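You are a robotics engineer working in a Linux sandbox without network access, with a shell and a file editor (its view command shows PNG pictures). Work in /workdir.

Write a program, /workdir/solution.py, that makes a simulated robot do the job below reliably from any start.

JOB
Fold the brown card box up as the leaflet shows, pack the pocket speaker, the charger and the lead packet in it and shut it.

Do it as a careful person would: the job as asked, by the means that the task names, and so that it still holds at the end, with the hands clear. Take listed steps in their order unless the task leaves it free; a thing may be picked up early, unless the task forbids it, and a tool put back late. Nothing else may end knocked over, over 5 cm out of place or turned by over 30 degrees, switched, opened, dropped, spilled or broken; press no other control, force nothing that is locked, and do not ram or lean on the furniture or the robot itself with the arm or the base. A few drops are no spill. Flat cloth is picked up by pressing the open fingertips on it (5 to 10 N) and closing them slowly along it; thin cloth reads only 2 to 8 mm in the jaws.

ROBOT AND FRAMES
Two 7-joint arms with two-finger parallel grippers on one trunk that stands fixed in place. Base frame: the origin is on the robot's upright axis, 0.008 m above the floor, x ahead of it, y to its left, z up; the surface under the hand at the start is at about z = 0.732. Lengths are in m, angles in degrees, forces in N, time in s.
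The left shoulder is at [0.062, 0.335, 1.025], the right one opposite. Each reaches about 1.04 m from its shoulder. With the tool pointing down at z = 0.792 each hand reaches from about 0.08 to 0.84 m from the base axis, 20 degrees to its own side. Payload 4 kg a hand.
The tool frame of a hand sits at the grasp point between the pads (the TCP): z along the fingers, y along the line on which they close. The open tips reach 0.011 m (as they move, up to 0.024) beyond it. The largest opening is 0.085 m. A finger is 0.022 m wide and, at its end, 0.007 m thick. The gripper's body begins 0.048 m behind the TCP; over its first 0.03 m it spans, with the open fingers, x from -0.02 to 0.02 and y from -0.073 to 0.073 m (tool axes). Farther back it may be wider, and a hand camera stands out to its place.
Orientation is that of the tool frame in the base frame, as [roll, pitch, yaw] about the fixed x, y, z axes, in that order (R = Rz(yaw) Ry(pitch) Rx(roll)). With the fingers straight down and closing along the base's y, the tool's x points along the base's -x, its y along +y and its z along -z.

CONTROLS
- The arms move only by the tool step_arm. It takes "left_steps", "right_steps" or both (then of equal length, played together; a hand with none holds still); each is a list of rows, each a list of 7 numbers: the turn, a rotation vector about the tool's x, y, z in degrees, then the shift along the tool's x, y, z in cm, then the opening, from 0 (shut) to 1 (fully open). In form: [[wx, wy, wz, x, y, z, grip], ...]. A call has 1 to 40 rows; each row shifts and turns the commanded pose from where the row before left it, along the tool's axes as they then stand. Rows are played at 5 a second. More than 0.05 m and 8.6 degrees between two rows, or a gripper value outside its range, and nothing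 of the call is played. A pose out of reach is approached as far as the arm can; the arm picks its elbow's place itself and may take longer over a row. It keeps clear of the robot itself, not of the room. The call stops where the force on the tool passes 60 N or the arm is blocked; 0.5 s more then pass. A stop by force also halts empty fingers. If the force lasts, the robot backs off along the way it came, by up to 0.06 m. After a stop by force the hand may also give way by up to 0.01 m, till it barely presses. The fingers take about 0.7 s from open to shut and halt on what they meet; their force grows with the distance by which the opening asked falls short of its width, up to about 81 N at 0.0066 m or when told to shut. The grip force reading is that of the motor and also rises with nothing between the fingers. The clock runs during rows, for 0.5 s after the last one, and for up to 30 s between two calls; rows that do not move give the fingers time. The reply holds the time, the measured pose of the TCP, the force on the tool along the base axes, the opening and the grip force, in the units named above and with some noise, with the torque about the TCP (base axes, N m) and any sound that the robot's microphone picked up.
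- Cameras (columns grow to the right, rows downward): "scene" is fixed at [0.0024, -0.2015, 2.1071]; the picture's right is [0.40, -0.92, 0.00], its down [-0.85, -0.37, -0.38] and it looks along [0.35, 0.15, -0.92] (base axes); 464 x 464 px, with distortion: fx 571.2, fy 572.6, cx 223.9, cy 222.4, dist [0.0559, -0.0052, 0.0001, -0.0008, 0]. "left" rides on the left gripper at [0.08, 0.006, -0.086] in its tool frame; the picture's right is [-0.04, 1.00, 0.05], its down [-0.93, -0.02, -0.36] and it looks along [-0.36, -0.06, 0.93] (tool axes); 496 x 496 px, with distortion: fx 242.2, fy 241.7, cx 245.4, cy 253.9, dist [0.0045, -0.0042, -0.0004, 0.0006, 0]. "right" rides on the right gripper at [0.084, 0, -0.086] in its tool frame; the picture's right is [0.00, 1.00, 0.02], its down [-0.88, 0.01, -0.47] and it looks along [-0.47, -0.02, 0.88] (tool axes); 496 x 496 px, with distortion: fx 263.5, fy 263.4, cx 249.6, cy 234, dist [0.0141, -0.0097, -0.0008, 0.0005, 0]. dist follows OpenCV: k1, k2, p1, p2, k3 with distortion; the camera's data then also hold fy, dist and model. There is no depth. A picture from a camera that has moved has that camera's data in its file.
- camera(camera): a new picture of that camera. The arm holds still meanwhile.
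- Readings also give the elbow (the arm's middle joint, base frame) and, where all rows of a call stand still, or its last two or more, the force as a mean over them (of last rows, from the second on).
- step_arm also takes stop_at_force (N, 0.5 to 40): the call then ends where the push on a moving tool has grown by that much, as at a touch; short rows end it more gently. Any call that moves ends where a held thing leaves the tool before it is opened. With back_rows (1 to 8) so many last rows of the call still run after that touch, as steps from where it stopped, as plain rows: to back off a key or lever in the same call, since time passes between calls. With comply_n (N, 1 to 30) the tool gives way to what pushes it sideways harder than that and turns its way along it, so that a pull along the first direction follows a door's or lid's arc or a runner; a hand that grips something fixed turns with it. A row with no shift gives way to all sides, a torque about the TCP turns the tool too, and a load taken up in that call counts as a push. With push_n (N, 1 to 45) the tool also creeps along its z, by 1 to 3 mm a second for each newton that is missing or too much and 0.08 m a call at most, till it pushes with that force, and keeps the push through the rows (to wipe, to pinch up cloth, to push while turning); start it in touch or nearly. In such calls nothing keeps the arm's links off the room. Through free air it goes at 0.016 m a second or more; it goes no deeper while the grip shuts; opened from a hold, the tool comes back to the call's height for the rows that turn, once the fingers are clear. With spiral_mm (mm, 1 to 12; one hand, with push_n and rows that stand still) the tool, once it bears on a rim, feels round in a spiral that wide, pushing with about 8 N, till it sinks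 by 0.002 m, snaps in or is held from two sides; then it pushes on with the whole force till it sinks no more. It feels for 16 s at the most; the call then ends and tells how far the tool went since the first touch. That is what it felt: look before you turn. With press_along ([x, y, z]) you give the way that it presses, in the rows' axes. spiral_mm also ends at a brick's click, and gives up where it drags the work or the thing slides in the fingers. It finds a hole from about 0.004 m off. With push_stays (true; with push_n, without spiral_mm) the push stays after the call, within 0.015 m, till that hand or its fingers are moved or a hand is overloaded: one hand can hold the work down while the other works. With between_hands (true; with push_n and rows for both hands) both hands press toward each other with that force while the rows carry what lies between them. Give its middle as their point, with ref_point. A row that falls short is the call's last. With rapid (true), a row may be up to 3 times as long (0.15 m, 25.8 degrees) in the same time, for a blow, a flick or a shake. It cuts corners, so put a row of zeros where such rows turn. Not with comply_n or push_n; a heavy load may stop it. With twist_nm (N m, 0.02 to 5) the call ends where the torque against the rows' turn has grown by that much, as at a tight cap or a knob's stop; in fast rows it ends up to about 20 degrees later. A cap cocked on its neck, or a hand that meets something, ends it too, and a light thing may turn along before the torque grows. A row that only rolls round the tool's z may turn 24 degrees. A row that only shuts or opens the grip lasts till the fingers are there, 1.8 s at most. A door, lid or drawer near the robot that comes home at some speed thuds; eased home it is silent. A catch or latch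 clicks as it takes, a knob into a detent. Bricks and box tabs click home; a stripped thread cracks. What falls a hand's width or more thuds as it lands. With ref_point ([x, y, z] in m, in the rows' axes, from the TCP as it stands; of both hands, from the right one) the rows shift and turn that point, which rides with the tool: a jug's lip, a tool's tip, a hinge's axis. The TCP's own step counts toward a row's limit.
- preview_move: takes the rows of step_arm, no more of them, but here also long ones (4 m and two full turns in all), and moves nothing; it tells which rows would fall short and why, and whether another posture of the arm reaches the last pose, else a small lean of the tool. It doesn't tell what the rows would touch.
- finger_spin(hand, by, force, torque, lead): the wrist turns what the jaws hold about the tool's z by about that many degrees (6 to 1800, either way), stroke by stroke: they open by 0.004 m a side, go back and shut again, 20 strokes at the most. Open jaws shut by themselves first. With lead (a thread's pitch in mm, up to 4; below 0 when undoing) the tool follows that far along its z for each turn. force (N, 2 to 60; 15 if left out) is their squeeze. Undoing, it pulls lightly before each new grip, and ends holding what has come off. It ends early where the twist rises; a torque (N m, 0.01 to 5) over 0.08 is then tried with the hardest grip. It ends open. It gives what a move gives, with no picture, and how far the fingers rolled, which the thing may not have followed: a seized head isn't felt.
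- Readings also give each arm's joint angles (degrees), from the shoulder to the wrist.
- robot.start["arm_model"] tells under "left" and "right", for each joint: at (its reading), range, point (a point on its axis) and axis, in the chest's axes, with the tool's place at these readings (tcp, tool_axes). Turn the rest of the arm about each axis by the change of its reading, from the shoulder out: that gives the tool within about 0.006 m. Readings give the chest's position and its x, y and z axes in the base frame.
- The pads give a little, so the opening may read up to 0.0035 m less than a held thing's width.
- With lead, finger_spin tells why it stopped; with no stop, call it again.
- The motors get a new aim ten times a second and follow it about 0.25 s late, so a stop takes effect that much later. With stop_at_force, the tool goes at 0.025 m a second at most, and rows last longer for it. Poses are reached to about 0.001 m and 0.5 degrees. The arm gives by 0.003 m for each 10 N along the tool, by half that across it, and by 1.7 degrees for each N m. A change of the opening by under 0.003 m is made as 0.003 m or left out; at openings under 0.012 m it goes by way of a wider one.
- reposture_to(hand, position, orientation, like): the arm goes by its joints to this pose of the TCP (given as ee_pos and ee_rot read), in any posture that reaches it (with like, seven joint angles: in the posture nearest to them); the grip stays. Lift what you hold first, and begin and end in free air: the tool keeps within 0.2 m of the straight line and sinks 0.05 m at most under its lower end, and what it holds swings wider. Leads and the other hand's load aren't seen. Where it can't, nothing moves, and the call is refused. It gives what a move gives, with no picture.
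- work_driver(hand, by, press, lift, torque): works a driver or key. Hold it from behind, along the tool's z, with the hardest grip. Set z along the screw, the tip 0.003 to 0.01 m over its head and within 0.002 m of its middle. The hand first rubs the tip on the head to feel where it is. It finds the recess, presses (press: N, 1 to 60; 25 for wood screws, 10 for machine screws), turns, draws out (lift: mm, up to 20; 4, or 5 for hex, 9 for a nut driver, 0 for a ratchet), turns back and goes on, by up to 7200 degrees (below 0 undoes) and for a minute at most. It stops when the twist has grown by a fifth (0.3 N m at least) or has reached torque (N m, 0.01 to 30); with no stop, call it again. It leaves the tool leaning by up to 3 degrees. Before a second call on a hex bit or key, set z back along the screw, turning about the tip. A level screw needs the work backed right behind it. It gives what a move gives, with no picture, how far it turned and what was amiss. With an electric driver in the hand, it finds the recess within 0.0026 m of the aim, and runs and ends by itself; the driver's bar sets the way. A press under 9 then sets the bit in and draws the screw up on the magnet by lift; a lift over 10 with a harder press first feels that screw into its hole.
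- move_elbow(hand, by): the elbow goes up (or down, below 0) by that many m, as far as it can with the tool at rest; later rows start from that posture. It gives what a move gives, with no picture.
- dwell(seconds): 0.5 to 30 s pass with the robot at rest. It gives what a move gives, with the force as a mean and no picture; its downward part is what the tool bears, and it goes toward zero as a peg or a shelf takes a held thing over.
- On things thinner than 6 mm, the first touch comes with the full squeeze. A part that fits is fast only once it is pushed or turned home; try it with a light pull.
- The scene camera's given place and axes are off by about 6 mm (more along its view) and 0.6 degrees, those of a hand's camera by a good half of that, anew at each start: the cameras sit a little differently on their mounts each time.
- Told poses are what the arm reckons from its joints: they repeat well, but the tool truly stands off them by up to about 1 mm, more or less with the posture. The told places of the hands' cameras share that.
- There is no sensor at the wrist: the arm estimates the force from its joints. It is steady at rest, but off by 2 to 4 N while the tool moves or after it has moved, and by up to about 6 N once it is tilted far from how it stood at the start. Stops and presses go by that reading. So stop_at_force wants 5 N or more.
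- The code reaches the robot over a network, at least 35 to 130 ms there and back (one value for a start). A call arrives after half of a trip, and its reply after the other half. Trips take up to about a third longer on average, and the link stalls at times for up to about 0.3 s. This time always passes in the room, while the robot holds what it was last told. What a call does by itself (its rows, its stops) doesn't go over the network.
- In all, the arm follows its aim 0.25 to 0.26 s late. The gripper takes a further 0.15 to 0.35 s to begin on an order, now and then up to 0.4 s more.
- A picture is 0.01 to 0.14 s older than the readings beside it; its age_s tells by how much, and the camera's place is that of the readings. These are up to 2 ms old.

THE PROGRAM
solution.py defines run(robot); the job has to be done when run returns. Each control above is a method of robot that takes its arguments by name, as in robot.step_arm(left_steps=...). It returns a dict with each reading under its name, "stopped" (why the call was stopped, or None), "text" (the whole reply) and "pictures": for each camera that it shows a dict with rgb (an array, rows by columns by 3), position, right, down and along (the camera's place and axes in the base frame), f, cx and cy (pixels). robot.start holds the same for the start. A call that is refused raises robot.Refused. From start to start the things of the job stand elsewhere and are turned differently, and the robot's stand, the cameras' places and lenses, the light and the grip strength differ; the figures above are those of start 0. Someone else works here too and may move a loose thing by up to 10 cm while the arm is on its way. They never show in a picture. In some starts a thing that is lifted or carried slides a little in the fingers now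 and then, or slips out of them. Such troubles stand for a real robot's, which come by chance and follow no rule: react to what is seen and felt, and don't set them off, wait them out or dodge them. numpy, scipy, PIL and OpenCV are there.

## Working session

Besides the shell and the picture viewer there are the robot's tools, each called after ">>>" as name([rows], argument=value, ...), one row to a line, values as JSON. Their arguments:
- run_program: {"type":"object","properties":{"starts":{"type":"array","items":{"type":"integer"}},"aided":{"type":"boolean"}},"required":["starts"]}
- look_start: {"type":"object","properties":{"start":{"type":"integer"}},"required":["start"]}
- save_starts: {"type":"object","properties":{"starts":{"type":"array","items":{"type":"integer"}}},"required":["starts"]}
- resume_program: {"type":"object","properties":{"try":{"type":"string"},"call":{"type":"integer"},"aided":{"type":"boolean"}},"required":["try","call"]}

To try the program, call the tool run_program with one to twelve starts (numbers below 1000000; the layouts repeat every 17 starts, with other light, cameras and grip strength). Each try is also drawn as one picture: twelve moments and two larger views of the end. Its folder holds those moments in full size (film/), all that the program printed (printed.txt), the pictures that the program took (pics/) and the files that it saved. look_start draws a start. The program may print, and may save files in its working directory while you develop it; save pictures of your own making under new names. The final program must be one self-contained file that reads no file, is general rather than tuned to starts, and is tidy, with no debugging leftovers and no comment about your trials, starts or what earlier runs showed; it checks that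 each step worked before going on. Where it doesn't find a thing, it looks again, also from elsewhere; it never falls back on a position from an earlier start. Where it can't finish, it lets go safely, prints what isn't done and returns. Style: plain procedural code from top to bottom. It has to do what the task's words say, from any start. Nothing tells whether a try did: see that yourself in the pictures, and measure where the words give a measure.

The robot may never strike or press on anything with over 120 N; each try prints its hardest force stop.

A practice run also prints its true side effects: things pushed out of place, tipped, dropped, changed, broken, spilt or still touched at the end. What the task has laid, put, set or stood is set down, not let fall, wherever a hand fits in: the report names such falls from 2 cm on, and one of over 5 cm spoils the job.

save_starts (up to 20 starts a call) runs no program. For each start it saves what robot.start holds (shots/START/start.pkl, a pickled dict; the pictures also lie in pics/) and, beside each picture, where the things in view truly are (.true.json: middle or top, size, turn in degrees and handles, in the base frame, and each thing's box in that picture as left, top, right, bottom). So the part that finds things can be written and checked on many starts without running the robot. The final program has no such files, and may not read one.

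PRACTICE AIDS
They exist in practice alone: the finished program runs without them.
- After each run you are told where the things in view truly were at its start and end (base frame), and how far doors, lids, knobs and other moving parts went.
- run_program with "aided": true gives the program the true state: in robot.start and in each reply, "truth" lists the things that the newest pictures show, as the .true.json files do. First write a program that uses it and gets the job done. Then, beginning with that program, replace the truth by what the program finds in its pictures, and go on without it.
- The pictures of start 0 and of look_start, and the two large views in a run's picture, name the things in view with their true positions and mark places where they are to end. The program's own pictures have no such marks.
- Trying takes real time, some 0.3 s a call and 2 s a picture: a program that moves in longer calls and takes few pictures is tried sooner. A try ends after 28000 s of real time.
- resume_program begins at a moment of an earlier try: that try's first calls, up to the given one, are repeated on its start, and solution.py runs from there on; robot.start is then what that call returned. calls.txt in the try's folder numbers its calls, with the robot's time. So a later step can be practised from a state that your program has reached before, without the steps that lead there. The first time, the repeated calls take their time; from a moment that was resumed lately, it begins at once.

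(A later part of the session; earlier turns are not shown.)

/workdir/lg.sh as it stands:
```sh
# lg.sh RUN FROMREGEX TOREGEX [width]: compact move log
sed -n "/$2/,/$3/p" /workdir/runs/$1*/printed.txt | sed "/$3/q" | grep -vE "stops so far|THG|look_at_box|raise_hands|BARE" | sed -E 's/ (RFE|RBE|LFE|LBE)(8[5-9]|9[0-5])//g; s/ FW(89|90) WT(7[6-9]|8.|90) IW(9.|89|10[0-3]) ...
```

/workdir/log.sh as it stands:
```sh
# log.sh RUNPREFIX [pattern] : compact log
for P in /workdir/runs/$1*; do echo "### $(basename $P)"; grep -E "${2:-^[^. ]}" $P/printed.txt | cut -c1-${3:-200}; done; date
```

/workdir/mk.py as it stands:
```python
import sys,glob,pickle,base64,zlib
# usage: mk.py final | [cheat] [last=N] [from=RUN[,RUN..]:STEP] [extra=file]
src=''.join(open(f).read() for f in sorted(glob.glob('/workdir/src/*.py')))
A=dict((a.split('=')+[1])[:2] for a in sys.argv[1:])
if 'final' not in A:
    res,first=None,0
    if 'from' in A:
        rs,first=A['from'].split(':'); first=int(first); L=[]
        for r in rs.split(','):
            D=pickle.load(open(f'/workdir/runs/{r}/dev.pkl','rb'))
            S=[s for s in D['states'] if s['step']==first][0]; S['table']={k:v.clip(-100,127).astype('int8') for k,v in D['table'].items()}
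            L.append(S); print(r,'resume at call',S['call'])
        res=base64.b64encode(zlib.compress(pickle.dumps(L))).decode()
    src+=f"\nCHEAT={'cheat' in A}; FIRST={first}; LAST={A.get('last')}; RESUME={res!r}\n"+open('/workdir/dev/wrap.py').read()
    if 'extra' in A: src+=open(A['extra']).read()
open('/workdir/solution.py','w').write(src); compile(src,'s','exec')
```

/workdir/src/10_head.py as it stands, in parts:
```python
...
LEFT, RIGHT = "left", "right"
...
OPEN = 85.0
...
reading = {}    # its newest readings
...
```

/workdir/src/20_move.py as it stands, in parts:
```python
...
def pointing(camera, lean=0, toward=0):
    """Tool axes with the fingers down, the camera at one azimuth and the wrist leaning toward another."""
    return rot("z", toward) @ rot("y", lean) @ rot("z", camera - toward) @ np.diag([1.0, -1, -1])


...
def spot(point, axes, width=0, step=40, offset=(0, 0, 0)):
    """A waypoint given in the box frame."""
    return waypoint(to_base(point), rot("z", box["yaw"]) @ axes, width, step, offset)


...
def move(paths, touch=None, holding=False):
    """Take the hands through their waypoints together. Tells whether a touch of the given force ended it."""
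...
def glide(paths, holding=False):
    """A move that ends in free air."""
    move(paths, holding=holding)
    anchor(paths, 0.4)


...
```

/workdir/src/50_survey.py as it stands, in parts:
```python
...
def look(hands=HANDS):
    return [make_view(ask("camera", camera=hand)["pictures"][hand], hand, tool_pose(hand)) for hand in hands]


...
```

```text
truly, at the end (base frame, m): brown card box middle [0.452, 0.017, 0.744], turned -6.0 degrees; pocket speaker middle [0.54, 0.392, 0.752], turned -25.0 degrees; brown card box inside top [0.452, 0.018, 0.745], turned -6.0 degrees; charger middle [0.664, 0.353, 0.752], turned -103.0 degrees; lead packet middle [0.448, -0.256, 0.751], turned 144.0 degrees; brown card box right side middle [0.56, 0.004, 0.744], turned to 0.1 degrees (shut 90.0, open 0.0); brown card box right front ear middle [0.551, -0.077, 0.744], turned to 0.0 degrees (shut 90.0, open 0.0); brown card box left lid wing middle [0.372, 0.182, 0.744], turned to -0.0 degrees (shut 90.0, open 0.0); brown card box right back ear middle [0.569, 0.082, 0.744], turned to -0.0 degrees (shut 90.0, open 0.0); brown card box lid flap middle [0.477, 0.238, 0.744], turned to 0.1 degrees (shut 90.0, open 0.0); brown card box front wall middle [0.443, -0.062, 0.744], turned to 0.0 degrees (shut 90.0, open 0.0); brown card box lid middle [0.469, 0.169, 0.744], turned to 0.0 degrees (shut 90.0, open 0.0); brown card box back wall middle [0.461, 0.095, 0.744], turned to -0.0 degrees (shut 90.0, open 0.0); brown card box wall top middle [0.44, -0.088, 0.744], turned to 0.0 degrees (shut 90.0, open 0.0); brown card box left back ear middle [0.352, 0.107, 0.744], turned to 0.0 degrees (shut 90.0, open 0.0); brown card box right lid wing middle [0.567, 0.16, 0.744], turned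 to 0.0 degrees (shut 90.0, open 0.0)
truly, parts that move: brown card box inner wall turns from 90 (shut) to 0 (open) degrees: 0 at the start, 0 to 0 on the way, -0 at the end; brown card box wall top turns from 90 (shut) to 0 (open) degrees: -0 at the start, -0 to -0 on the way, 0 at the end; brown card box front wall turns from 90 (shut) to 0 (open) degrees: -0 at the start, -0 to -0 on the way, 0 at the end; brown card box right front ear turns from 90 (shut) to 0 (open) degrees: -0 at the start, -0 to -0 on the way, 0 at the end; brown card box left front ear turns from 90 (shut) to 0 (open) degrees: -0 at the start, -0 to 0.4 on the way, 0.4 at the end; brown card box right side turns from 90 (shut) to 0 (open) degrees: 0 at the start, 0 to 0.1 on the way, 0.1 at the end; brown card box lid flap turns from 90 (shut) to 0 (open) degrees: 0 at the start, 0 to 0.1 on the way, 0.1 at the end; brown card box left side turns from 90 (shut) to 0 (open) degrees: 0 at the start, 0 to 0 on the way, 0 at the end

start 130: the program ran to its end; ended at 673 s after 361 calls; force stops 0; side effects: none; picture: runs/072_start130/film.png
truly, at the start (base frame, m): brown card box middle [0.436, 0.179, 0.733], turned -179.0 degrees; pocket speaker middle [0.32, 0.449, 0.741], turned 99.0 degrees; brown card box inside top [0.436, 0.177, 0.734], turned -179.0 degrees; charger middle [0.416, 0.492, 0.742], turned 25.0 degrees; lead packet middle [0.571, -0.105, 0.741], turned 8.0 degrees; brown card box right lid wing middle [0.341, 0.021, 0.733], turned to 0.0 degrees (shut 90.0, open 0.0); brown card box lid middle [0.439, 0.026, 0.733], turned to -0.0 degrees (shut 90.0, open 0.0); brown card box lid flap middle [0.441, -0.044, 0.733], turned to 0.0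 degrees (shut 90.0, open 0.0); brown card box right back ear middle [0.329, 0.098, 0.733], turned to 0.0 degrees (shut 90.0, open 0.0); brown card box back wall middle [0.438, 0.1, 0.733], turned to -0.0 degrees (shut 90.0, open 0.0); brown card box inner wall middle [0.433, 0.309, 0.733], turned to 0.0 degrees (shut 90.0, open 0.0); brown card box left lid wing middle [0.538, 0.025, 0.733], turned to 0.0 degrees (shut 90.0, open 0.0); brown card box right side middle [0.327, 0.176, 0.733], turned to 0.0 degrees (shut 90.0, open 0.0); brown card box wall top middle [0.433, 0.284, 0.733], turned to -0.0 degrees (shut 90.0, open 0.0); brown card box left back ear middle [0.547, 0.103, 0.733], turned to 0.0 degrees (shut 90.0, open 0.0); brown card box front wall middle [0.434, 0.258, 0.733], turned to -0.0 degrees (shut 90.0, open 0.0)
truly, at the end (base frame, m): brown card box left lid wing middle [0.439, 0.297, 0.76], turned to 89.8 degrees (shut 90.0, open 0.0); brown card box right lid wing middle [0.425, 0.135, 0.76], turned to 93.9 degrees (shut 90.0, open 0.0); brown card box left side middle [0.435, 0.302, 0.756], turned to 89.5 degrees (shut 90.0, open 0.0); brown card box right side middle [0.419, 0.13, 0.756], turned to 89.6 degrees (shut 90.0, open 0.0); brown card box lid middle [0.434, 0.215, 0.776], turned to 94.6 degrees (shut 90.0, open 0.0); brown card box wall top middle [0.373, 0.221, 0.778], turned to 86.1 degrees (shut 90.0, open 0.0); brown card box back wall middle [0.484, 0.211, 0.756], turned to 87.3 degrees (shut 90.0, open 0.0); brown card box lid flap middle [0.382, 0.22, 0.756], turned to 85.0 degrees (shut 90.0, open 0.0); brown card box inner wall middle [0.377, 0.22, 0.756], turned to 93.0 degrees (shut 90.0, open 0.0); brown card box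 front wall middle [0.37, 0.221, 0.756], turned to 89.3 degrees (shut 90.0, open 0.0); leaflet middle [0.781, -0.116, 0.864], turned -78.0 degrees
truly, parts that move: brown card box right lid wing turns from 90 (shut) to 0 (open) degrees: 0 at the start, 0 to 162.6 on the way, 93.9 at the end; brown card box lid turns from 90 (shut) to 0 (open) degrees: -0 at the start, -0 to 94.6 on the way, 94.6 at the end; brown card box lid flap turns from 90 (shut) to 0 (open) degrees: 0 at the start, -1.5 to 117.7 on the way, 85 at the end; brown card box right back ear turns from 90 (shut) to 0 (open) degrees: 0 at the start, -1.5 to 150.8 on the way, 89.4 at the end; brown card box back wall turns from 90 (shut) to 0 (open) degrees: -0 at the start, -1.3 to 90 on the way, 87.3 at the end; brown card box inner wall turns from 90 (shut) to 0 (open) degrees: 0 at the start, -5.2 to 120.4 on the way, 93 at the end; brown card box left lid wing turns from 90 (shut) to 0 (open) degrees: 0 at the start, -0.1 to 153.2 on the way, 89.8 at the end; brown card box right side turns from 90 (shut) to 0 (open) degrees: 0 at the start, 0 to 135.1 on the way, 89.6 at the end

start 132: the program ran to its end; ended at 355 s after 198 calls; force stops 0; side effects: none; picture: runs/072_start132/film.png
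truly, at the start (base frame, m): brown card box middle [0.452, 0.083, 0.735], turned -120.0 degrees; pocket speaker middle [0.598, 0.235, 0.744], turned 71.0 degrees; brown card box inside top [0.453, 0.082, 0.737], turned -120.0 degrees; charger middle [0.517, 0.339, 0.744], turned 125.0 degrees; lead packet middle [0.518, -0.254, 0.743], turned 162.0 degrees; brown card box left front ear middle [0.436, 0.218, 0.735], turned to -0.0 degrees (shut 90.0, open 0.0); brown card box left side middle [0.506, 0.177, 0.735], turned to 0.0 degrees (shut 90.0, open 0.0); brown card box right back ear middle [0.465, -0.051, 0.735], turned to 0.0 degrees (shut 90.0, open 0.0); brown card box right lid wing middle [0.537, -0.08, 0.735], turned to 0.0 degrees (shut 90.0, open 0.0); brown card box right side middle [0.397, -0.012, 0.735], turned to 0.0 degrees (shut 90.0, open 0.0); brown card box left back ear middle [0.574, 0.137, 0.735], turned to 0.0 degrees (shut 90.0, open 0.0); brown card box back wall middle [0.52, 0.043, 0.735], turned to -0.0 degrees (shut 90.0, open 0.0); brown card box lid middle [0.584, 0.006, 0.735], turned to -0.0 degrees (shut 90.0, open 0.0); brown card box right front ear middle [0.326, 0.029, 0.735], turned to -0.0 degrees (shut 90.0, open 0.0); brown card box front wall middle [0.383, 0.122, 0.735], turned to -0.0 degrees (shut 90.0, open 0.0); brown card box wall top middle [0.361, 0.135, 0.735], turned to -0.0 degrees (shut 90.0, open 0.0)
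truly, at the end (base frame, m): brown card box middle [0.454, 0.185, 0.735], turned -97.0 degrees; pocket speaker middle [0.655, 0.351, 0.744], turned 71.0 degrees; brown card box inside top [0.456, 0.185, 0.737], turned -97.0 degrees; charger middle [0.541, 0.384, 0.744], turned 125.0 degrees; lead packet middle [0.518, -0.254, 0.743], turned 162.0 degrees; brown card box left back ear middle [0.516, 0.243, 0.762], turned to 88.8 degrees (shut 90.0, open 0.0); brown card box left side middle [0.466, 0.274, 0.758], turned to 80.5 degrees (shut 90.0, open 0.0); brown card box left front ear middle [0.409, 0.253, 0.762], turned to 89.7 degrees (shut 90.0, open 0.0); brown card box right front ear middle [0.393, 0.126, 0.765], turned to 88.5 degrees (shut 90.0, open 0.0); brown card box wall top middle [0.35, 0.198, 0.735], turned to 0.2 degrees (shut 90.0, open 0.0); brown card box inner wall middle [0.325, 0.201, 0.735], turned to 0.0 degrees (shut 90.0, open 0.0); brown card box front wall middle [0.376, 0.195, 0.735], turned to 0.0 degrees (shut 90.0, open 0.0); brown card box back wall middle [0.533, 0.175, 0.735], turned to -0.0 degrees (shut 90.0, open 0.0); brown card box right side middle [0.443, 0.093, 0.757], turned to 73.2 degrees (shut 90.0, open 0.0); brown card box right back ear middle [0.499, 0.11, 0.764], turned to 89.9 degrees (shut 90.0, open 0.0); brown card box left lid wing middle [0.621, 0.263, 0.735], turned to 0.0 degrees (shut 90.0, open 0.0)
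truly, parts that move: brown card box left front ear turns from 90 (shut) to 0 (open) degrees: -0 at the start, -3.3 to 153.6 on the way, 89.7 at the end; brown card box left side turns from 90 (shut) to 0 (open) degrees: 0 at the start, 0 to 136 on the way, 80.5 at the end; brown card box right back ear turns from 90 (shut) to 0 (open) degrees: 0 at the start, -1.2 to 153 on the way, 89.9 at the end; brown card box right lid wing turns from 90 (shut) to 0 (open) degrees: 0 at the start, 0 to 0 on the way, 0 at the end; brown card box right side turns from 90 (shut) to 0 (open) degrees: 0 at the start, 0 to 134.8 on the way, 73.2 at the end; brown card box left back ear turns from 90 (shut) to 0 (open) degrees: 0 at the start, -3.3 to 151.5 on the way, 88.8 at the end; brown card box back wall turns from 90 (shut) to 0 (open) degrees: -0 at the start, -0 to 0.1 on the way, -0 at the end; brown card box lid turns from 90 (shut) to 0 (open) degrees: -0 at the start, -0 to -0 on the way, -0 at the end

start 134: the program ran to its end; ended at 418 s after 220 calls; force stops 0; side effects: none; picture: runs/072_start134/film.png
truly, at the start (base frame, m): brown card box middle [0.506, -0.006, 0.75], turned -76.0 degrees; pocket speaker middle [0.539, -0.192, 0.759], turned 73.0 degrees; brown card box inside top [0.507, -0.005, 0.752], turned -76.0 degrees; charger middle [0.648, 0.201, 0.759], turned 144.0 degrees; lead packet middle [0.37, 0.175, 0.758], turned -130.0 degrees; brown card box right front ear middle [0.454, -0.132, 0.75], turned to -0.0 degrees (shut 90.0, open 0.0); brown card box right side middle [0.533, -0.112, 0.75], turned to 0.0 degrees (shut 90.0, open 0.0); brown card box right back ear middle [0.609, -0.092, 0.75], turned to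 0.0 degrees (shut 90.0, open 0.0); leaflet middle [0.729, -0.354, 0.882], turned -91.0 degrees; brown card box front wall middle [0.429, -0.026, 0.75], turned to -0.0 degrees (shut 90.0, open 0.0); brown card box wall top middle [0.404, -0.032, 0.75], turned to -0.0 degrees (shut 90.0, open 0.0); brown card box inner wall middle [0.379, -0.038, 0.75], turned to 0.0 degrees (shut 90.0, open 0.0); brown card box right lid wing middle [0.681, -0.062, 0.75], turned to 0.0 degrees (shut 90.0, open 0.0); brown card box back wall middle [0.583, 0.014, 0.75], turned to -0.0 degrees (shut 90.0, open 0.0); brown card box left side middle [0.479, 0.1, 0.75], turned to 0.0 degrees (shut 90.0, open 0.0); brown card box left back ear middle [0.555, 0.119, 0.75], turned to 0.0 degrees (shut 90.0, open 0.0)
truly, at the end (base frame, m): brown card box middle [0.498, 0.087, 0.751], turned -83.0 degrees; pocket speaker middle [0.539, -0.192, 0.759], turned 73.0 degrees; brown card box inside top [0.499, 0.087, 0.752], turned -83.0 degrees; charger middle [0.702, 0.315, 0.759], turned 143.0 degrees; lead packet middle [0.409, 0.339, 0.758], turned -129.0 degrees; brown card box inner wall middle [0.426, 0.078, 0.808], turned to 69.5 degrees (shut 90.0, open 0.0); brown card box wall top middle [0.413, 0.076, 0.789], turned to 12.4 degrees (shut 90.0, open 0.0); brown card box right front ear middle [0.452, 0.018, 0.778], turned to 88.2 degrees (shut 90.0, open 0.0); brown card box left back ear middle [0.544, 0.158, 0.777], turned to 85.3 degrees (shut 90.0, open 0.0); brown card box front wall middle [0.428, 0.078, 0.768], turned to 52.1 degrees (shut 90.0, open 0.0); brown card box left side middle [0.486, 0.176, 0.773], turned to 80.0 degrees (shut 90.0, open 0.0); brown card box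 right side middle [0.509, -0.003, 0.773], turned to 80.0 degrees (shut 90.0, open 0.0); brown card box left front ear middle [0.436, 0.142, 0.778], turned to 88.2 degrees (shut 90.0, open 0.0); brown card box right back ear middle [0.558, 0.028, 0.777], turned to 90.2 degrees (shut 90.0, open 0.0); brown card box back wall middle [0.576, 0.096, 0.751], turned to 0.0 degrees (shut 90.0, open 0.0); brown card box left lid wing middle [0.64, 0.203, 0.751], turned to 0.3 degrees (shut 90.0, open 0.0)
truly, parts that move: brown card box right front ear turns from 90 (shut) to 0 (open) degrees: -0 at the start, -2 to 155.6 on the way, 88.2 at the end; brown card box right side turns from 90 (shut) to 0 (open) degrees: 0 at the start, 0 to 135.3 on the way, 80 at the end; brown card box right back ear turns from 90 (shut) to 0 (open) degrees: 0 at the start, -2 to 154.1 on the way, 90.2 at the end; brown card box front wall turns from 90 (shut) to 0 (open) degrees: -0 at the start, -0 to 90.6 on the way, 52.1 at the end; brown card box wall top turns from 90 (shut) to 0 (open) degrees: -0 at the start, -0 to 52.5 on the way, 12.4 at the end; brown card box inner wall turns from 90 (shut) to 0 (open) degrees: 0 at the start, -4.7 to 123.4 on the way, 69.5 at the end; brown card box right lid wing turns from 90 (shut) to 0 (open) degrees: 0 at the start, 0 to 0 on the way, 0 at the end; brown card box back wall turns from 90 (shut) to 0 (open) degrees: -0 at the start, -1.1 to 0.3 on the way, 0 at the end
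```

```bash
cd /workdir && ./log.sh 072 '^(>>|[a-z]|St|Tr|The)' 130 | grep -v 'click, click\|held thing left'; sed -n 118,480p src/70_fold.py
```

```text
### 072_start119
The box is folded, packed and shut.
### 072_start120
The box is folded, packed and shut.
### 072_start122
The box is folded, packed and shut.
### 072_start123
The box is folded, packed and shut.
### 072_start125
>> 198 ['FORCE left [-5.2, -3.6, 52.3] step 6']
>> 199 ['FORCE left [-5.2, -3.5, 52.3] step 6']
the inner wall's tabs have not clicked; trying again
the right hand does not hold the front wall; trying again
Stopped, as the right hand does not hold the front wall. Not done: folding and locking the front wall, folding the back wall, the 
### 072_start126
>> 465 ['stopped in row 9 (right hand): the arm was blocked; the commanded pose is now the measured one']
the arm stopped: stopped in row 9 (right hand): the arm was blocked; the commanded pose is now the measured one; trying again
>> 484 ['stopped in row 9 (right hand): the arm was blocked; the commanded pose is now the measured one']
the arm stopped: stopped in row 9 (right hand): the arm was blocked; the commanded pose is now the measured one; trying again
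>> 501 ['stopped in row 6 (right hand): the arm was blocked; the commanded pose is now the measured one']
Stopped, as the arm stopped: stopped in row 6 (right hand): the arm was blocked; the commanded pose is now the measured one. Not d
### 072_start127
The box is folded, packed and shut.
### 072_start128
the charger can't be made out; trying again
the charger can't be made out; trying again
Stopped, as the charger can't be made out. Not done: bringing the box round, folding the right side, folding the left side, foldin
### 072_start129
the blank can't be brought round; trying again
Stopped, as the blank can't be brought round. Not done: bringing the box round, folding the right side, folding the left side, fol
### 072_start130
the pocket speaker is not between the fingers; trying again
The box is folded, packed and shut.
### 072_start132
>> 172 ['stopped in row 25 (right hand): the arm was blocked (hand on something outside); the commanded pose is now the measured o
the arm stopped: stopped in row 25 (right hand): the arm was blocked (hand on something outside); the commanded pose is now the me
>> 184 ['stopped in row 25 (right hand): the arm was blocked (hand on something outside); the commanded pose is now the measured o
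the arm stopped: stopped in row 25 (right hand): the arm was blocked (hand on something outside); the commanded pose is now the me
>> 196 ['stopped in row 25 (right hand): the arm was blocked (hand on something outside); the commanded pose is now the measured o
Stopped, as the arm stopped: stopped in row 25 (right hand): the arm was blocked (hand on something outside); the commanded pose i
### 072_start134
>> 176 ['stopped in row 25 (right hand): the arm was blocked (hand on something outside); the commanded pose is now the measured o
the arm stopped: stopped in row 25 (right hand): the arm was blocked (hand on something outside); the commanded pose is now the me
the right hand does not hold the front wall; trying again
>> 206 ['heard: thud']
Stopped, as the right hand does not hold the front wall. Not done: folding and locking the front wall, folding the back wall, the 
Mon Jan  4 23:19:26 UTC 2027
        along, behind = vec(-way * sin(angle), end * cos(angle)), vec(way * cos(angle), end * sin(angle))
        finger = max(abs(behind) @ (11, 5), abs(behind) @ (8, 12))
        crease = vec(way * (91.5 if angle < 20 else 86.5), end * 53.2)
        return spot((*crease + (36 - 2 * end) * along + (1.5 + finger + gap) * behind, z), axes, 0, step)

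    prepare()
    way, axes = SIDE[hand], pointing(outward(hand))
    gap = 45 * cos(box["folds"][hand + " side"] - 20) + 4
    glide({OTHER[hand]: [over_base(OTHER[hand], -way * 45, z) for z in (75, 14)],
           hand: [spot((way * 110, 0, 80), axes)]})
    pin_base(OTHER[hand], -way * 45, 28)
    ears = {hand + " front ear": -1, hand + " back ear": 1}
    for ear, end in ears.items():
        glide({hand: [on_ear(end, 0, 75, gap, 40), on_ear(end, 0, 16, gap, 25)]})
        expect({ear: 90}, range(0, 120, 15))
        move({hand: [on_ear(end, angle) for angle in (*range(0, 91, 15), 100, 115, 130, 145, 158)]})
        wait(6)
        glide({hand: [on_ear(end, 143, step=9), on_ear(end, 128, 30), on_ear(end, 113, 45), on_ear(end, 103, 75, step=20)]})
    check_folds(ears, 60)
    expect(dict.fromkeys(ears, 90))


# ---------------------------------------------------------------- front wall

def raise_front_wall():
    """Lift the inner wall's edge with one finger, pinch it and carry it up till the front wall stands.

    The first stroke leaves the edge a little raised, so that the second meets it well above the fingertip.
    """
    def outer(y, z, step=5, lean=5):
        return spot((0, y, z), pointing(0, lean, -90), OPEN, step, (0, OPEN / 2, 0))

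    def middle(y, z, width, step=8):
        return spot((0, y, z), pointing(0), width, step)

    glide({RIGHT: [outer(-163, 120, 40), outer(-163, 10, 40)]})
    expect({"inner wall": 20}, range(-45, 136, 15))
    press = [outer(-160, -1), outer(-137, -1), outer(-137, -1)]
    rise = [outer(-129, 20), outer(-122, 28), outer(-114, 34)]
    move({RIGHT: press + [outer(-134, 10, 1.5)] + rise})
    wait(2)
    move({RIGHT: [outer(-135, 38), outer(-166, 38, 10), outer(-166, 8, 10)]})
    move({RIGHT: press + [outer(-134, 10)] + rise + [outer(-106, 36, lean=0)]})
    move({RIGHT: [middle(-101, 34, 24, 5), middle(-101, 27, 16, 3), middle(-101, 27, 1)]})
    check_grip(RIGHT, 1, "inner wall")
    expect({"front wall": 50}, range(0, 100, 15))
    move({RIGHT: [middle(-55 - 45.3 * cos(angle), 27 + 45.3 * sin(angle), 1)
                  for angle in (10, 20, 30, 45, 60, 75, 90, 94)]})
    wait(4)
    glide({RIGHT: [middle(-55, 72, 1), middle(-75, 72, 48, 4), middle(-85, 110, 48, 40)]})


def astride(y, z, width, lean=0, step=3, x=36, yaw=-90):
    """The right hand over the front wall, given by the tip of the finger that is inside the box."""
    return spot((x, y, z), pointing(90 + yaw, lean, yaw), width, step, (0, -width / 2, 0))


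def roll_inner_wall():
    """Roll the inner wall over the ears with one finger, while the other sets the right side upright.

    That finger then swings round the corner to the front.
    """
    def rolling(y, z, lean, outer_x, yaw, step=8):
        return astride(y, z, OPEN, lean, step, outer_x - OPEN * cos(lean) * cos(yaw), yaw)

    wide = 99 + 45 * cos(box["folds"]["right side"])
    glide({RIGHT: [rolling(-130, 150, 25, wide, 15, 40), rolling(-130, 62, 25, wide, 15, 25)]})
    expect({"wall top": 45})
    move({RIGHT: [rolling(-85, 66, 27, wide, 15), rolling(-55, 70, 29, wide, 15), rolling(-55, 70, 29, 85, 15),
                  rolling(-35, 68, 28, 85, 8), rolling(-15, 58, 20, 85, 0), rolling(-11, 45, 14, 85, 0)]})
    move({RIGHT: [astride(-24 + 11 * cos(yaw), 41, OPEN, 14, 8, x, yaw)
                  for x, yaw in ((22, -10), (28, -35), (32, -60), (36, -90))]})


def fold_inner_wall_down():
    """Close the fingers astride the front wall, so that one backs it and the other folds the inner wall against it."""
    move({RIGHT: [astride(-25, 40, 36, 14, 1.6)] * 2})
    move({RIGHT: [astride(-29, 25, 31, 8)] + [astride(-32, 5, 27)] * 3})
    move({RIGHT: [astride(-41, 8, 17), astride(-50, 10, 6)]})
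    check_grip(RIGHT, 3, "front wall")


def lock_tabs():
    """Press the front wall's top down and ease the right fingers till both tabs have clicked into the base."""
    def on_top(z, step=30):
        return spot((-70, -52, z), pointing(180, 20, 180), 0, step, (11, 0, 0))

    glide({LEFT: [spot((-100, -30, 90), pointing(150, 20, 180)), on_top(70), on_top(56)]})
    for depth, width in ((10, 10), (13, 9), (16, 10.5), (19, 9.5)):
        move({LEFT: [on_top(48 - depth, 3)] * 4, RIGHT: [astride(-50, 10, 6)]})
        move({RIGHT: [astride(-53 + width / 2, 10, width)] * 6})
        if box["clicks"] >= 2:
            break
    else:
        raise Trouble("the inner wall's tabs have not clicked")
    move({LEFT: [on_top(32, 3)] * 4, RIGHT: [astride(-46, 10, 14)]})
    bear_down(LEFT, 41)
    wait(7)


def fold_front_wall():
    """Fold the front wall up and its inner wall down over the ears, with the left hand holding the left side."""
    def on_side(x, z, width, step=40):
        return spot((x, 12, z), pointing(90, 15, 90), width, step)

    prepare()
    glide({LEFT: [on_side(-92, 110, 36), on_side(-92, 20, 36, 20)], RIGHT: [spot((60, -110, 150), pointing(0), OPEN)]})
    check_place()
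    move({LEFT: [on_side(-86.5, 20, 12, 2), on_side(-86.5, 20, 0)]})
    check_grip(LEFT, 1, "left side")
    if box["folds"]["front wall"] < 25:
        raise_front_wall()
    if box["folds"]["wall top"] + box["folds"]["inner wall"] < 90:
        roll_inner_wall()
    else:
        glide({RIGHT: [astride(-24, 120, OPEN, 14, 40), astride(-24, 52, OPEN, 14, 20)]})
    fold_inner_wall_down()
    glide({LEFT: [on_side(-86.5, 20, 30)] * 4 + [on_side(-86.5, 75, 30, 20)]})
    lock_tabs()
    glide({LEFT: [shifted(tool_pose(LEFT), (0, 0, 12), 6)] * 3 + [shifted(tool_pose(LEFT), (-30, 0, 70))],
           RIGHT: [astride(-38, 10, 30, step=20)] * 3 + [astride(-38, 110, 30, step=25)]})
    walls = dict.fromkeys(("front wall", "left side", "right side"), 90)
    expect({"wall top": 80, "inner wall": 100, **{panel: 90 for panel in PANELS if "ear" in panel}})
    expect(walls, range(30, 100, 15))
    check_folds(walls, 80)
    expect(walls)


# ---------------------------------------------------------------- back wall, wings and flap

def against(point, normal, axes, gap=0, step=10):
    """A waypoint at which the shut fingertips touch a panel at a point of its middle plane, from along its normal."""
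    corners = np.array([(i * x, j * y, z) for x, y, z in ((11, 4.5, 0), (11, 7, -3), (8, 13, -7))
                        for i in (1, -1) for j in (1, -1)]) @ axes.T
    depths = -corners @ normal
    contact = np.average(corners, axis=0, weights=np.exp((depths - depths.max()) / 2))
    return spot(point - contact + normal * (contact @ normal + depths.max() + CARD / 2 + gap), axes, 0, step)


def bending(crease, flat, radius, angle, axes, gap=0, step=10):
    """A waypoint behind a panel that is bent by an angle from the way it pointed flat toward the box's front."""
    flat, front = vec(*flat), vec(0, -1, 0)
    return against(vec(*crease) + radius * (flat * cos(angle) + front * sin(angle)),
                   flat * sin(angle) - front * cos(angle), axes, gap, step)


def on_tray(tilt, point, axes, width=0, step=15):
    """A waypoint that rides on the tray while it is lifted and tipped forward."""
    return spot(vec(0, -58, 1.4 * tilt) + rot("x", tilt) @ (point + vec(0, 58, 0)), rot("x", tilt) @ axes, width, step)


def on_lid(back_wall, x, distance):
    """A point on the back wall and lid, lying in one plane, at a distance from the base."""
    return vec(x, 56.5 + distance * cos(back_wall), CARD / 2 + distance * sin(back_wall))


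def lid_from_above(hand, x, width=0, z=128, step=30):
    return spot((x, 56.5, z), pointing(outward(hand), 22, outward(hand)), width, step)


def take_lid(hand, x):
    """Pinch the upright lid from above."""
    aside = spot((SIDE[hand] * 140, 30, 215), pointing(outward(hand) + 35 * SIDE[hand], 22, outward(hand)), 40)
    glide({hand: [aside, lid_from_above(hand, x, 40, 215), lid_from_above(hand, x, 40)]})
    move({hand: [lid_from_above(hand, x)]})
    check_grip(hand, 1, "lid")


def on_front_wall(hand, z, width, y=-55):
    return spot((SIDE[hand] * 45, y, z), pointing(outward(hand), 15, outward(hand)), width)


def take_front_wall(hand):
    aside = spot((SIDE[hand] * 120, -50, 130), pointing(outward(hand) + 20 * SIDE[hand], 25, outward(hand)), 36)
    glide({hand: [aside, on_front_wall(hand, 90, 40, -59), on_front_wall(hand, 18, 40, -59)]})
    move({hand: [on_front_wall(hand, 18, 0, -59), on_front_wall(hand, 18, 0)]})
    check_grip(hand, 3, "front wall")
    move({hand: [on_front_wall(hand, 13, 0)]})


def leave_front_wall(hand):
    glide({hand: [on_front_wall(hand, 16, 36)] * 3 + [on_front_wall(hand, 100, 36)]})


def raise_back_wall():
    """Tip the tray so that the left hand can take the lid, fold the back wall up and hand the lid to the right hand."""
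    def on_wall(tilt, width=0, z=14):
        return on_tray(tilt, vec(28, -53.2, z), pointing(0), width)

    def from_left(tilt, back_wall, x=-58, width=0, step=15):
        return on_tray(tilt, on_lid(back_wall, x, 88), rot("x", back_wall) @ pointing(90, 90, 180), width, step)

    start = box["folds"]["back wall"]
    tilt = np.clip((50 - start) / 2, 0, 20)
    glide({RIGHT: [on_wall(0, 36, 90), on_wall(0, 36)],
           LEFT: [spot((-170, 30, 170), pointing(90, 30, 180), 40), from_left(tilt, start, -150, 40, 40)]})
    check_place()
    move({RIGHT: [on_wall(0)]})
    check_grip(RIGHT, 3, "front wall")
    move({RIGHT: [on_wall(angle) for angle in np.linspace(0, tilt, 6)]}, holding=True)
    move({LEFT: [from_left(tilt, start, width=40), from_left(tilt, start)]})
    check_grip(LEFT, 1, "lid")
    expect({"back wall": 88}, range(0, 80, 8))
    shares = np.linspace(0, 1, 13)
    move({RIGHT: [on_wall(tilt * (1 - share ** 2)) for share in shares],
          LEFT: [from_left(tilt * (1 - share ** 2), start + (90 - start) * share) for share in shares]}, holding=True)
    wait(3)
    glide({RIGHT: [on_wall(0, 34)] * 3 + [on_wall(0, 34, 84)]})
    take_lid(RIGHT, -8)
    glide({LEFT: [from_left(0, 90, width=30)] * 3 + [from_left(0, 90, -150, 30, 30)]})


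def catch_lid():
    """Draw a lid that already stands off the table upright, and pinch it with the right hand."""
    def behind_flap(angle, gap=0, rise=0, step=12):
        return spot(on_lid(angle, 0, 184) + (0, 2 + gap, rise - 28), pointing(0), 50, step, (0, -25, 0))

    start = box["folds"]["back wall"]
    glide({RIGHT: [spot((80, 80, 220), pointing(0), 50), behind_flap(start, 20, 70, 40), behind_flap(start, 20, 3, 20)]})
    take_front_wall(LEFT)
    expect({"back wall": 88}, range(0, 80, 8))
    move({RIGHT: [behind_flap(angle) for angle in np.linspace(start, 90, 9)]
          + [lid_from_above(RIGHT, -8, 14, step=4), lid_from_above(RIGHT, -8)]})
    check_grip(RIGHT, 1, "lid")
    leave_front_wall(LEFT)


def fold_wing(hand):
    """Sweep a wing of the upright lid forward and nearly flat onto the lid."""
    def on_wing(angle, gap=0, step=10):
        return bending((way * 81.9, 56.5, 112), (way, 0, 0), 27, angle, axes, gap, step)

    way = SIDE[hand]
    axes = rot("x", 12) @ pointing(90, 35, 0) if hand == RIGHT else rot("z", 12) @ pointing(90, 65, 180)
    glide({hand: [spot((way * 165, 50, 112), axes), spot((way * 165, 95, 112), axes), on_wing(0, 14, 25)]})
    expect({hand + " wing": 90}, range(0, 120, 15))
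    move({hand: [on_wing(angle) for angle in range(0, 166, 15)]})
    wait(6)
    glide({hand: [on_wing(140, 3), on_wing(110, 5), on_wing(80, 10), spot((way * 150, 20, 130), axes)]})
    search_fold(look(), hand + " wing", range(0, 120, 15))
    if box["folds"][hand + " wing"] < 50:
        raise Trouble(f"the {hand} wing is not folded")


def pass_lid():
    """Go hand over hand along the lid's top, till the left hand holds it near the right wing."""
    take_lid(LEFT, -52)
    for hand, start, end in ((RIGHT, -8, 54), (LEFT, -52, 10)):
        move({hand: [lid_from_above(hand, start, 14)] * 3 + [lid_from_above(hand, end, 14, step=15)] * 2
              + [lid_from_above(hand, end)]})
        check_grip(hand, 1, "lid")
    glide({RIGHT: [lid_from_above(RIGHT, 54, 30)] * 3 + [lid_from_above(RIGHT, 160, 30, 150)]})


def fold_flap():
    """Pinch the flap and lay the lid back under it, with the right hand holding the front wall."""
    def on_flap(back_wall, lean, depth=10, width=0, step=12):
        return spot(on_lid(back_wall, -25, 148.2), pointing(180, lean, -90), width, step, (0, 0, depth))

    take_front_wall(RIGHT)
    move({LEFT: [lid_from_above(LEFT, 10, 7)] * 3 + [on_flap(90, 0, width=7)] * 2 + [on_flap(90, 0)]})
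    check_grip(LEFT, 1, "flap")
    expect({"back wall": 28}, range(0, 80, 8))
    expect({"flap": 68}, range(0, 120, 10))
    move({LEFT: [on_flap(90 - 80 * share, 38 * share) for share in np.linspace(0, 1, 12)]}, holding=True)
    wait(5)
    move({LEFT: [on_flap(10 + 55 * share, 38 + 2 * share) for share in np.linspace(0, 1, 8)]}, holding=True)
    wait(3)
    glide({LEFT: [on_flap(55, 35), on_flap(55, 35, width=30), on_flap(55, 35, 70, 30, 25)]})
    leave_front_wall(RIGHT)


def fold_lid():
    """Fold the back wall up, then the lid's two wings and its flap."""
    prepare()
    if box["folds"]["flap"] < 50:
        if box["folds"]["left wing"] < 20:
            raise_back_wall()
        else:
            catch_lid()
        fold_wing(LEFT)
        pass_lid()
        fold_wing(RIGHT)
        fold_flap()
    check_folds(["left wing", "right wing", "flap"], 50)
    expect({"left wing": 90, "right wing": 90, "flap": 68})


# ---------------------------------------------------------------- shutting

def over_lid(back_wall, lid, radius=85, gap=0, rise=0, step=12):
    """The open right hand over the lid's end, with its rear finger on the outside of the lid."""
    hinge, tilt = on_lid(back_wall, -25, 45.1) + (0, gap, rise), back_wall + lid - 90
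    along = rot("x", tilt) @ vec(0, 2, radius) if tilt > 0 else rot("x", tilt) @ vec(0, 0, 103) + (0, 2, -16)
    return spot(hinge + along, pointing(0, np.clip(0.3 * tilt, 0, 18), -90), 70, step, (0, -35, 0))


def over_crease(lid, flap, radius, step=4):
    """The right fingers astride the flap's crease, one tip on the lid and the other on the flap at a radius."""
    crease = vec(-25, 57.5 - 103.1 * sin(lid), 46.6 + 103.1 * cos(lid))
    lean = np.degrees(np.arcsin((1.5 + radius * sin(flap) - 1.5 * cos(flap)) / 38)) + lid - 90
    return spot(crease + rot("x", lid + flap) @ vec(0, 1.5, radius), pointing(0, lean, -90), 38, step, (0, 19, 0))


def behind_box(y, z, step=30):
    return spot((-25, y + 11, z), pointing(90, 40, 180), 0, step)


def swing_lid():
    """Draw the lid up and most of the way over, with the left hand pressing on a front corner."""
    def on_corner(z, step=40):
        return spot((-87, -47, z), pointing(180, 25, 180), 0, step)

    start, lid = box["folds"]["back wall"], box["folds"]["lid"]
    glide({LEFT: [on_corner(130), on_corner(58)],
           RIGHT: [spot((80, 80, 210), pointing(0), 70), over_lid(start, lid, 85, 20, 70, 40),
                   over_lid(start, lid, 85, 20, 3, 20)]})
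    check_place()
    move({LEFT: [on_corner(35, 4)]})
    if fingertips(LEFT)[2] < 43:
        raise Trouble("the left hand has missed the corner")
    expect({"back wall": 90, "lid": 65}, range(0, 91, 10))
    move({RIGHT: [over_lid(angle, lid, gap=-5 * (angle + lid < 55)) for angle in np.linspace(start, 90, 9)]
          + [over_lid(90, angle) for angle in np.linspace(lid, 65, 8)[1:]]})
    move({RIGHT: [spot((-25, -20, 84.5), pointing(0, -5, -90), 70, 4, (0, -35, 0))]
          + [over_crease(65, flap, 26, 3) for flap in (30, 30, 50, 70, 70)]})
    if opening(RIGHT) > 42:
        raise Trouble("the finger has met the flap's edge")
    check_place()


def tuck_flap():
    """Bend the flap in behind the front wall, with the left hand as a stop behind the box."""
    glide({LEFT: [shifted(tool_pose(LEFT), (-12, -5, 18), 8), spot((-150, 0, 80), pointing(135, 35, 180)),
                  shifted(behind_box(85, 40), (-90, 0, 0)), behind_box(72, 32)]})
    move({LEFT: [behind_box(56, 32, 4)]})
    move({RIGHT: [over_crease(65, 90, 26), over_crease(65, 114, 26), over_crease(65, 114, 26)]})
    move({RIGHT: [over_crease(69, 114, 24), over_crease(73, 110, 20), over_crease(77, 102, 15),
                  over_crease(80, 96, 11), over_crease(82, 92, 8)]})
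    move({RIGHT: [spot((-25, -7, 57), pointing(0, 6, -90), 70, 2, (0, -35, 0))]})


def shut_box():
    """Swing the lid over, tuck its flap in and press it down."""
    inspect_box()
    if box["folds"]["back wall"] + box["folds"]["lid"] < 160:
        swing_lid()
        tuck_flap()
    else:
        glide({LEFT: [behind_box(75, 130), behind_box(75, 32)], RIGHT: [over_lid(90, 70, rise=20, step=30)]})
    move({RIGHT: [over_lid(90, angle, 70, step=3) for angle in (85, 89, 92)]})
    wait(8)
    glide({RIGHT: [over_lid(90, 90, 70, rise=20, step=3)], LEFT: [behind_box(75, 36, 4)]})
    expect({"back wall": 88, "lid": 92}, range(0, 91, 10))
    wait(3)
    check_folds(["back wall", "lid"], 80)
```

```bash
cd /workdir && ./lg.sh 072_start132 'step 6' 'trying again' 190; ./lg.sh 072_start134 'step 6' 'thud' 190; grep -h '^>> 172\|^>> 176' runs/072_start13[24]/printed.txt;  ./lg.sh 072_start123 'step 6' 'step 7' 190
```

```text
== step 6 fold_front_wall () call 162 t=287
LOC 165 [0.88] 456 185 263  RS75 LS78 0.2s
166 293 fold:1271 L[-92 12 19] e[0 0 1] F[2 0 1] w36.4/0 R[60 -110 151] e[0 0 -1] F[-1 0 0] w84.8/0 |  
169 295 fold:1273 L[-87 11 21] e[0 1 -1] F[2 -1 3] w2.8/69 |  
171 298 raise:1200 R[0 -121 14] e[0 0 0] F[-1 0 2] w84.8/0 |  
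>> 172 ['stopped in row 25 (right hand): the arm was blocked (hand on something outside); the commanded pose is now the measured one']
172 304 raise:1204 R[0 -113 3] e[0 0 0] F[-1 0 3] w84.8/0 |  
the arm stopped: stopped in row 25 (right hand): the arm was blocked (hand on something outside); the commanded pose is now the measured one; trying again
== step 6 fold_front_wall () call 166 t=298
LOC 169 [0.91] 474 111 273  RS77 LS75 0.2s
170 305 fold:1271 L[-92 12 20] e[0 0 0] F[-1 -1 1] w36.0/0 R[61 -110 150] e[-1 0 0] F[0 1 2] w85.0/0 |  
173 307 fold:1273 L[-86 13 21] e[0 -1 -1] F[0 0 4] w2.9/35 |  
175 310 raise:1200 R[1 -121 14] e[-1 0 -1] F[0 0 0] w85.0/0 |  
>> 176 ['stopped in row 25 (right hand): the arm was blocked (hand on something outside); the commanded pose is now the measured one']
176 316 raise:1204 R[0 -117 1] e[0 0 0] F[-1 -7 3] w85.0/1 |  
the arm stopped: stopped in row 25 (right hand): the arm was blocked (hand on something outside); the commanded pose is now the measured one; trying again
177 319 let:347 L[-86 28 79] e[0 0 0] F[0 0 1] w22.7/0 R[-1 -118 60] e[0 -3 0] F[0 -1 -1] w85.0/0 |  
LOC 181 [0.92] 473 110 273  IW-1 RS78 LS81 0.2s
182 328 fold:1271 L[-92 12 19] e[0 0 1] F[0 0 -1] w36.0/0 R[59 -108 150] e[1 -2 0] F[0 0 1] w85.0/0 |  
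185 330 fold:1273 L[-86 13 20] e[0 -1 0] F[0 0 2] w2.9/35 |  
187 333 raise:1200 R[0 -121 14] e[0 0 -1] F[0 2 0] w85.0/0 |  
188 339 raise:1204 R[1 -78 40] e[-1 6 -2] F[4 -11 9] w85.0/1 L[-89 22 22] e[2 -10 -3] F[-3 12 2] w3.2/35 |  
190 344 raise:1206 R[1 -123 12] e[-1 -1 0] F[0 0 0] w85.0/0 |  
191 349 raise:1207 R[0 -64 37] e[0 1 -1] F[0 -5 2] w85.0/0 |  
192 352 raise:1208 R[0 -103 28] e[0 2 -1] F[1 -6 4] w3.2/34 |  
194 357 raise:1211 R[-1 -52 77] e[1 0 -5] F[0 -5 8] w3.2/35 |  
196 364 raise:1214 R[0 -84 110] e[0 -1 0] F[0 -1 0] w48.4/0 |  
197 368 roll:1231 R[72 -120 45] e[0 0 -1] F[1 1 2] w85.0/0 |  
198 372 roll:1233 R[44 -10 38] e[0 -1 -3] F[2 -3 6] w85.0/1 |  
199 375 roll:1235 R[34 -62 34] e[2 -3 -3] F[-1 2 3] w85.0/0 |  
200 380 fold:1241 R[36 -41 37] e[0 -1 -1] F[-3 -2 0] w35.6/4 |  
201 383 fold:1242 R[37 -44 6] e[-1 -1 -1] F[3 -1 2] w27.2/5 |  
202 384 fold:1243 R[37 -51 10] e[-1 -2 0] F[1 -1 -3] w12.3/13 |  
the right hand does not hold the front wall; trying again
204 390 let:347 L[-87 29 79] e[0 0 0] F[-2 -1 0] w22.7/0 R[37 -50 72] e[0 -2 -1] F[0 1 -2] w32.4/3 |  
>> 206 ['heard: thud']
>> 172 ['stopped in row 25 (right hand): the arm was blocked (hand on something outside); the commanded pose is now the measured one']
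>> 176 ['stopped in row 25 (right hand): the arm was blocked (hand on something outside); the commanded pose is now the measured one']
== step 6 fold_front_wall () call 172 t=290
LOC 175 [0.93] 494 -13 274  RS78 LS71 0.2s
176 296 fold:1271 L[-92 11 20] e[0 1 0] F[-2 1 0] w36.0/0 R[59 -110 150] e[1 0 0] F[1 1 1] w85.0/0 |  
179 297 fold:1273 L[-86 12 21] e[0 0 -1] F[1 1 3] w2.9/26 |  
181 300 raise:1200 R[0 -121 13] e[0 0 0] F[0 0 0] w85.0/0 |  
182 306 raise:1204 R[1 -79 40] e[-1 7 -2] F[5 -13 11] w85.0/0 L[-90 20 22] e[4 -8 -3] F[-4 13 2] w3.2/26 |  
184 311 raise:1206 R[0 -123 11] e[0 0 1] F[1 1 2] w85.0/0 |  
185 316 raise:1207 R[0 -65 37] e[0 1 -1] F[1 -4 2] w85.0/0 |  
186 320 raise:1208 R[-1 -104 28] e[1 3 -1] F[2 -6 8] w3.2/26 |  
188 324 raise:1211 R[-1 -52 78] e[1 0 -6] F[4 -4 12] w3.2/26 |  
190 331 raise:1214 R[0 -85 111] e[0 0 -1] F[1 0 0] w47.9/0 |  
191 334 roll:1231 R[72 -120 44] e[0 0 0] F[0 0 2] w85.0/0 |  
192 339 roll:1233 R[44 -12 37] e[0 1 -3] F[2 -4 5] w85.0/1 |  
193 342 roll:1235 R[35 -63 33] e[1 -2 -2] F[1 3 2] w85.0/0 |  
194 346 fold:1241 R[36 -42 36] e[0 -1 0] F[0 -1 1] w38.2/4 |  
>> 195 ['stopped in row 12 (right hand): the held thing left the tool; the commanded pose is now the measured one']
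196 350 fold:1242 R[35 -44 8] e[1 -1 -3] F[0 1 5] w27.7/2 |  
197 352 fold:1243 R[35 -53 10] e[1 0 0] F[1 1 -2] w10.4/14 |  
199 355 fold:1282 L[-87 12 76] e[0 0 -1] F[1 2 -2] w29.9/0 |  
200 358 lock:1252 L[-59 -52 59] e[-1 0 1] F[0 3 1] w0.0/24 |  
201 360 lock:1254 L[-58 -50 54] e[-1 -1 -12] F[-2 -1 24] w0.0/21 R[36 -53 9] e[0 0 1] F[3 3 -3] w9.4/9 |  
202 362 lock:1255 R[35 -53 10] e[1 0 0] F[0 2 0] w11.2/4 L[-57 -50 53] e[-2 -2 -11] F[2 -1 20] w0.0/21 |  
203 364 lock:1254 L[-57 -50 52] e[-2 -2 -13] F[0 -1 26] w0.0/21 R[35 -53 10] e[1 0 0] F[-1 2 0] w9.7/8 |  
>> 204 ['heard: click, click']
204 366 lock:1255 R[36 -53 10] e[0 0 0] F[0 1 1] w9.7/1 L[-57 -49 51] e[-2 -3 -12] F[-1 0 23] w0.0/21 |  
205 368 lock:1260 L[-57 -49 51] e[-2 -3 -15] F[-1 -1 29] w0.0/22 R[35 -53 10] e[1 0 0] F[0 1 1] w13.7/0 |  
206 368 bear:316 L[-57 -49 51] e[-2 -3 -21] F[-3 -4 40] w0.0/21 |  
208 379 fold:1284 L[-87 -48 120] e[0 -1 0] F[1 2 0] w0.0/24 R[36 -53 110] e[0 0 0] F[1 1 0] w31.0/0 |  
LOC 212 [0.95] 496 -15 273  FW89 RS92 LS91 0.2s
== step 7 fold_lid () call 212 t=381
```

```bash
cd /workdir; grep -l "was blocked" runs/*/printed.txt | wc -l; grep -h -A1 "was blocked" runs/0[3-7]*/printed.txt | grep -v '^--' | cut -c1-200 | sed 's/the commanded pose is now the measured one//' | tail -30; grep -n "^172\|^ *172" -A3 runs/072_start132/calls.txt | cut -c1-300
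```

```text
4
Stopped, as the arm stopped: stopped in row 18 (right hand): the arm was blocked; . Not done: folding and locking the front wall, folding the back wall, the w
>> 189 ['stops so far: 1']
>> 465 ['stopped in row 9 (right hand): the arm was blocked; ']
. 465 844 shut_box:1515 R[-31 -27 74] e[0 0 0] F[-0 1 -2] w70.8/1 |  
the arm stopped: stopped in row 9 (right hand): the arm was blocked; ; trying again
. 466 847 let_go:347 L[-64 67 78] e[1 -1 -0] F[2 1 -0] w0.0/26 R[-29 -51 135] e[-0 -2 -1] F[0 -2 -1] w85.0/0 |  
>> 484 ['stopped in row 9 (right hand): the arm was blocked; ']
. 484 885 shut_box:1515 R[-30 -22 79] e[0 0 0] F[1 3 3] w71.2/4 |  
the arm stopped: stopped in row 9 (right hand): the arm was blocked; ; trying again
. 485 888 let_go:347 L[-64 68 79] e[1 -1 -0] F[2 0 -0] w0.0/24 R[-30 -50 136] e[1 2 3] F[-0 -2 -1] w85.0/0 |  
>> 501 ['stopped in row 6 (right hand): the arm was blocked; ']
. 501 920 tuck_flap:1502 R[-29 -15 95] e[0 0 0] F[1 -1 1] w38.8/3 |  
Stopped, as the arm stopped: stopped in row 6 (right hand): the arm was blocked; . Not done: shutting the box
. 502 924 let_go:347 L[-64 68 78] e[0 -1 -0] F[-0 -1 -0] w0.0/26 R[-28 -25 155] e[0 -2 2] F[-2 -1 -1] w59.2/0 |  
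>> 172 ['stopped in row 25 (right hand): the arm was blocked (hand on something outside); ']
. 172 304 raise_front_wall:1204 R[-0 -113 3] e[0 0 0] F[-1 -0 3] w84.8/0 |  
the arm stopped: stopped in row 25 (right hand): the arm was blocked (hand on something outside); ; trying again
. 173 307 let_go:347 L[-87 28 79] e[-0 -1 -0] F[1 0 -2] w22.8/0 R[-2 -118 61] e[-0 2 1] F[-2 -1 0] w84.8/0 |  
>> 184 ['stopped in row 25 (right hand): the arm was blocked (hand on something outside); ']
. 184 327 raise_front_wall:1204 R[-0 -118 1] e[0 0 0] F[-2 -1 1] w84.8/0 |  
the arm stopped: stopped in row 25 (right hand): the arm was blocked (hand on something outside); ; trying again
. 185 330 let_go:347 L[-86 28 78] e[-0 -0 0] F[2 -1 -0] w22.8/0 R[-1 -119 60] e[-1 -2 0] F[-1 -0 0] w84.8/0 |  
>> 196 ['stopped in row 25 (right hand): the arm was blocked (hand on something outside); ']
. 196 350 raise_front_wall:1204 R[-1 -115 2] e[0 0 0] F[-2 -1 1] w84.8/1 |  
Stopped, as the arm stopped: stopped in row 25 (right hand): the arm was blocked (hand on something outside); . Not done: folding and locking the front wall, 
. 197 353 let_go:347 L[-86 28 79] e[-0 0 -1] F[3 0 -2] w22.8/0 R[-2 -118 62] e[-1 0 1] F[-1 -0 0] w84.8/0 |  
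>> 176 ['stopped in row 25 (right hand): the arm was blocked (hand on something outside); ']
. 176 316 raise_front_wall:1204 R[0 -117 1] e[0 0 0] F[-1 -7 3] w85.0/1 |  
the arm stopped: stopped in row 25 (right hand): the arm was blocked (hand on something outside); ; trying again
. 177 319 let_go:347 L[-86 28 79] e[-0 -0 0] F[-0 -0 1] w22.7/0 R[-1 -118 60] e[0 -3 0] F[0 -1 -1] w85.0/0 |  
172:172 303.9 s step_arm
173-173 307.1 s step_arm
174-174 308.7 s step_arm
175-175 311.7 s step_arm
```

```bash
cd /workdir && cat > tmp/x.py <<'E'

def raise_front_wall():
    def outer(y, z, step=5, lean=5):
        return spot((0, y, z), pointing(0, lean, -90), OPEN, step, (0, OPEN / 2, 0))
    glide({RIGHT: [outer(-163, 120, 40), outer(-163, 10, 40)]})
    press = [outer(-160, -1), outer(-137, -1), outer(-137, -1)]
    rise = [outer(-129, 20), outer(-122, 28), outer(-114, 34)]
    move({RIGHT: press}); look()
    for w in [outer(-134, 10, 1.5)] + rise:
        move({RIGHT: [w]}); look(); print(reading['right_joint angles'])
    raise RuntimeError
E
python3 mk.py from=072_start132:6 extra=tmp/x.py
```

```text
072_start132 resume at call 162
```

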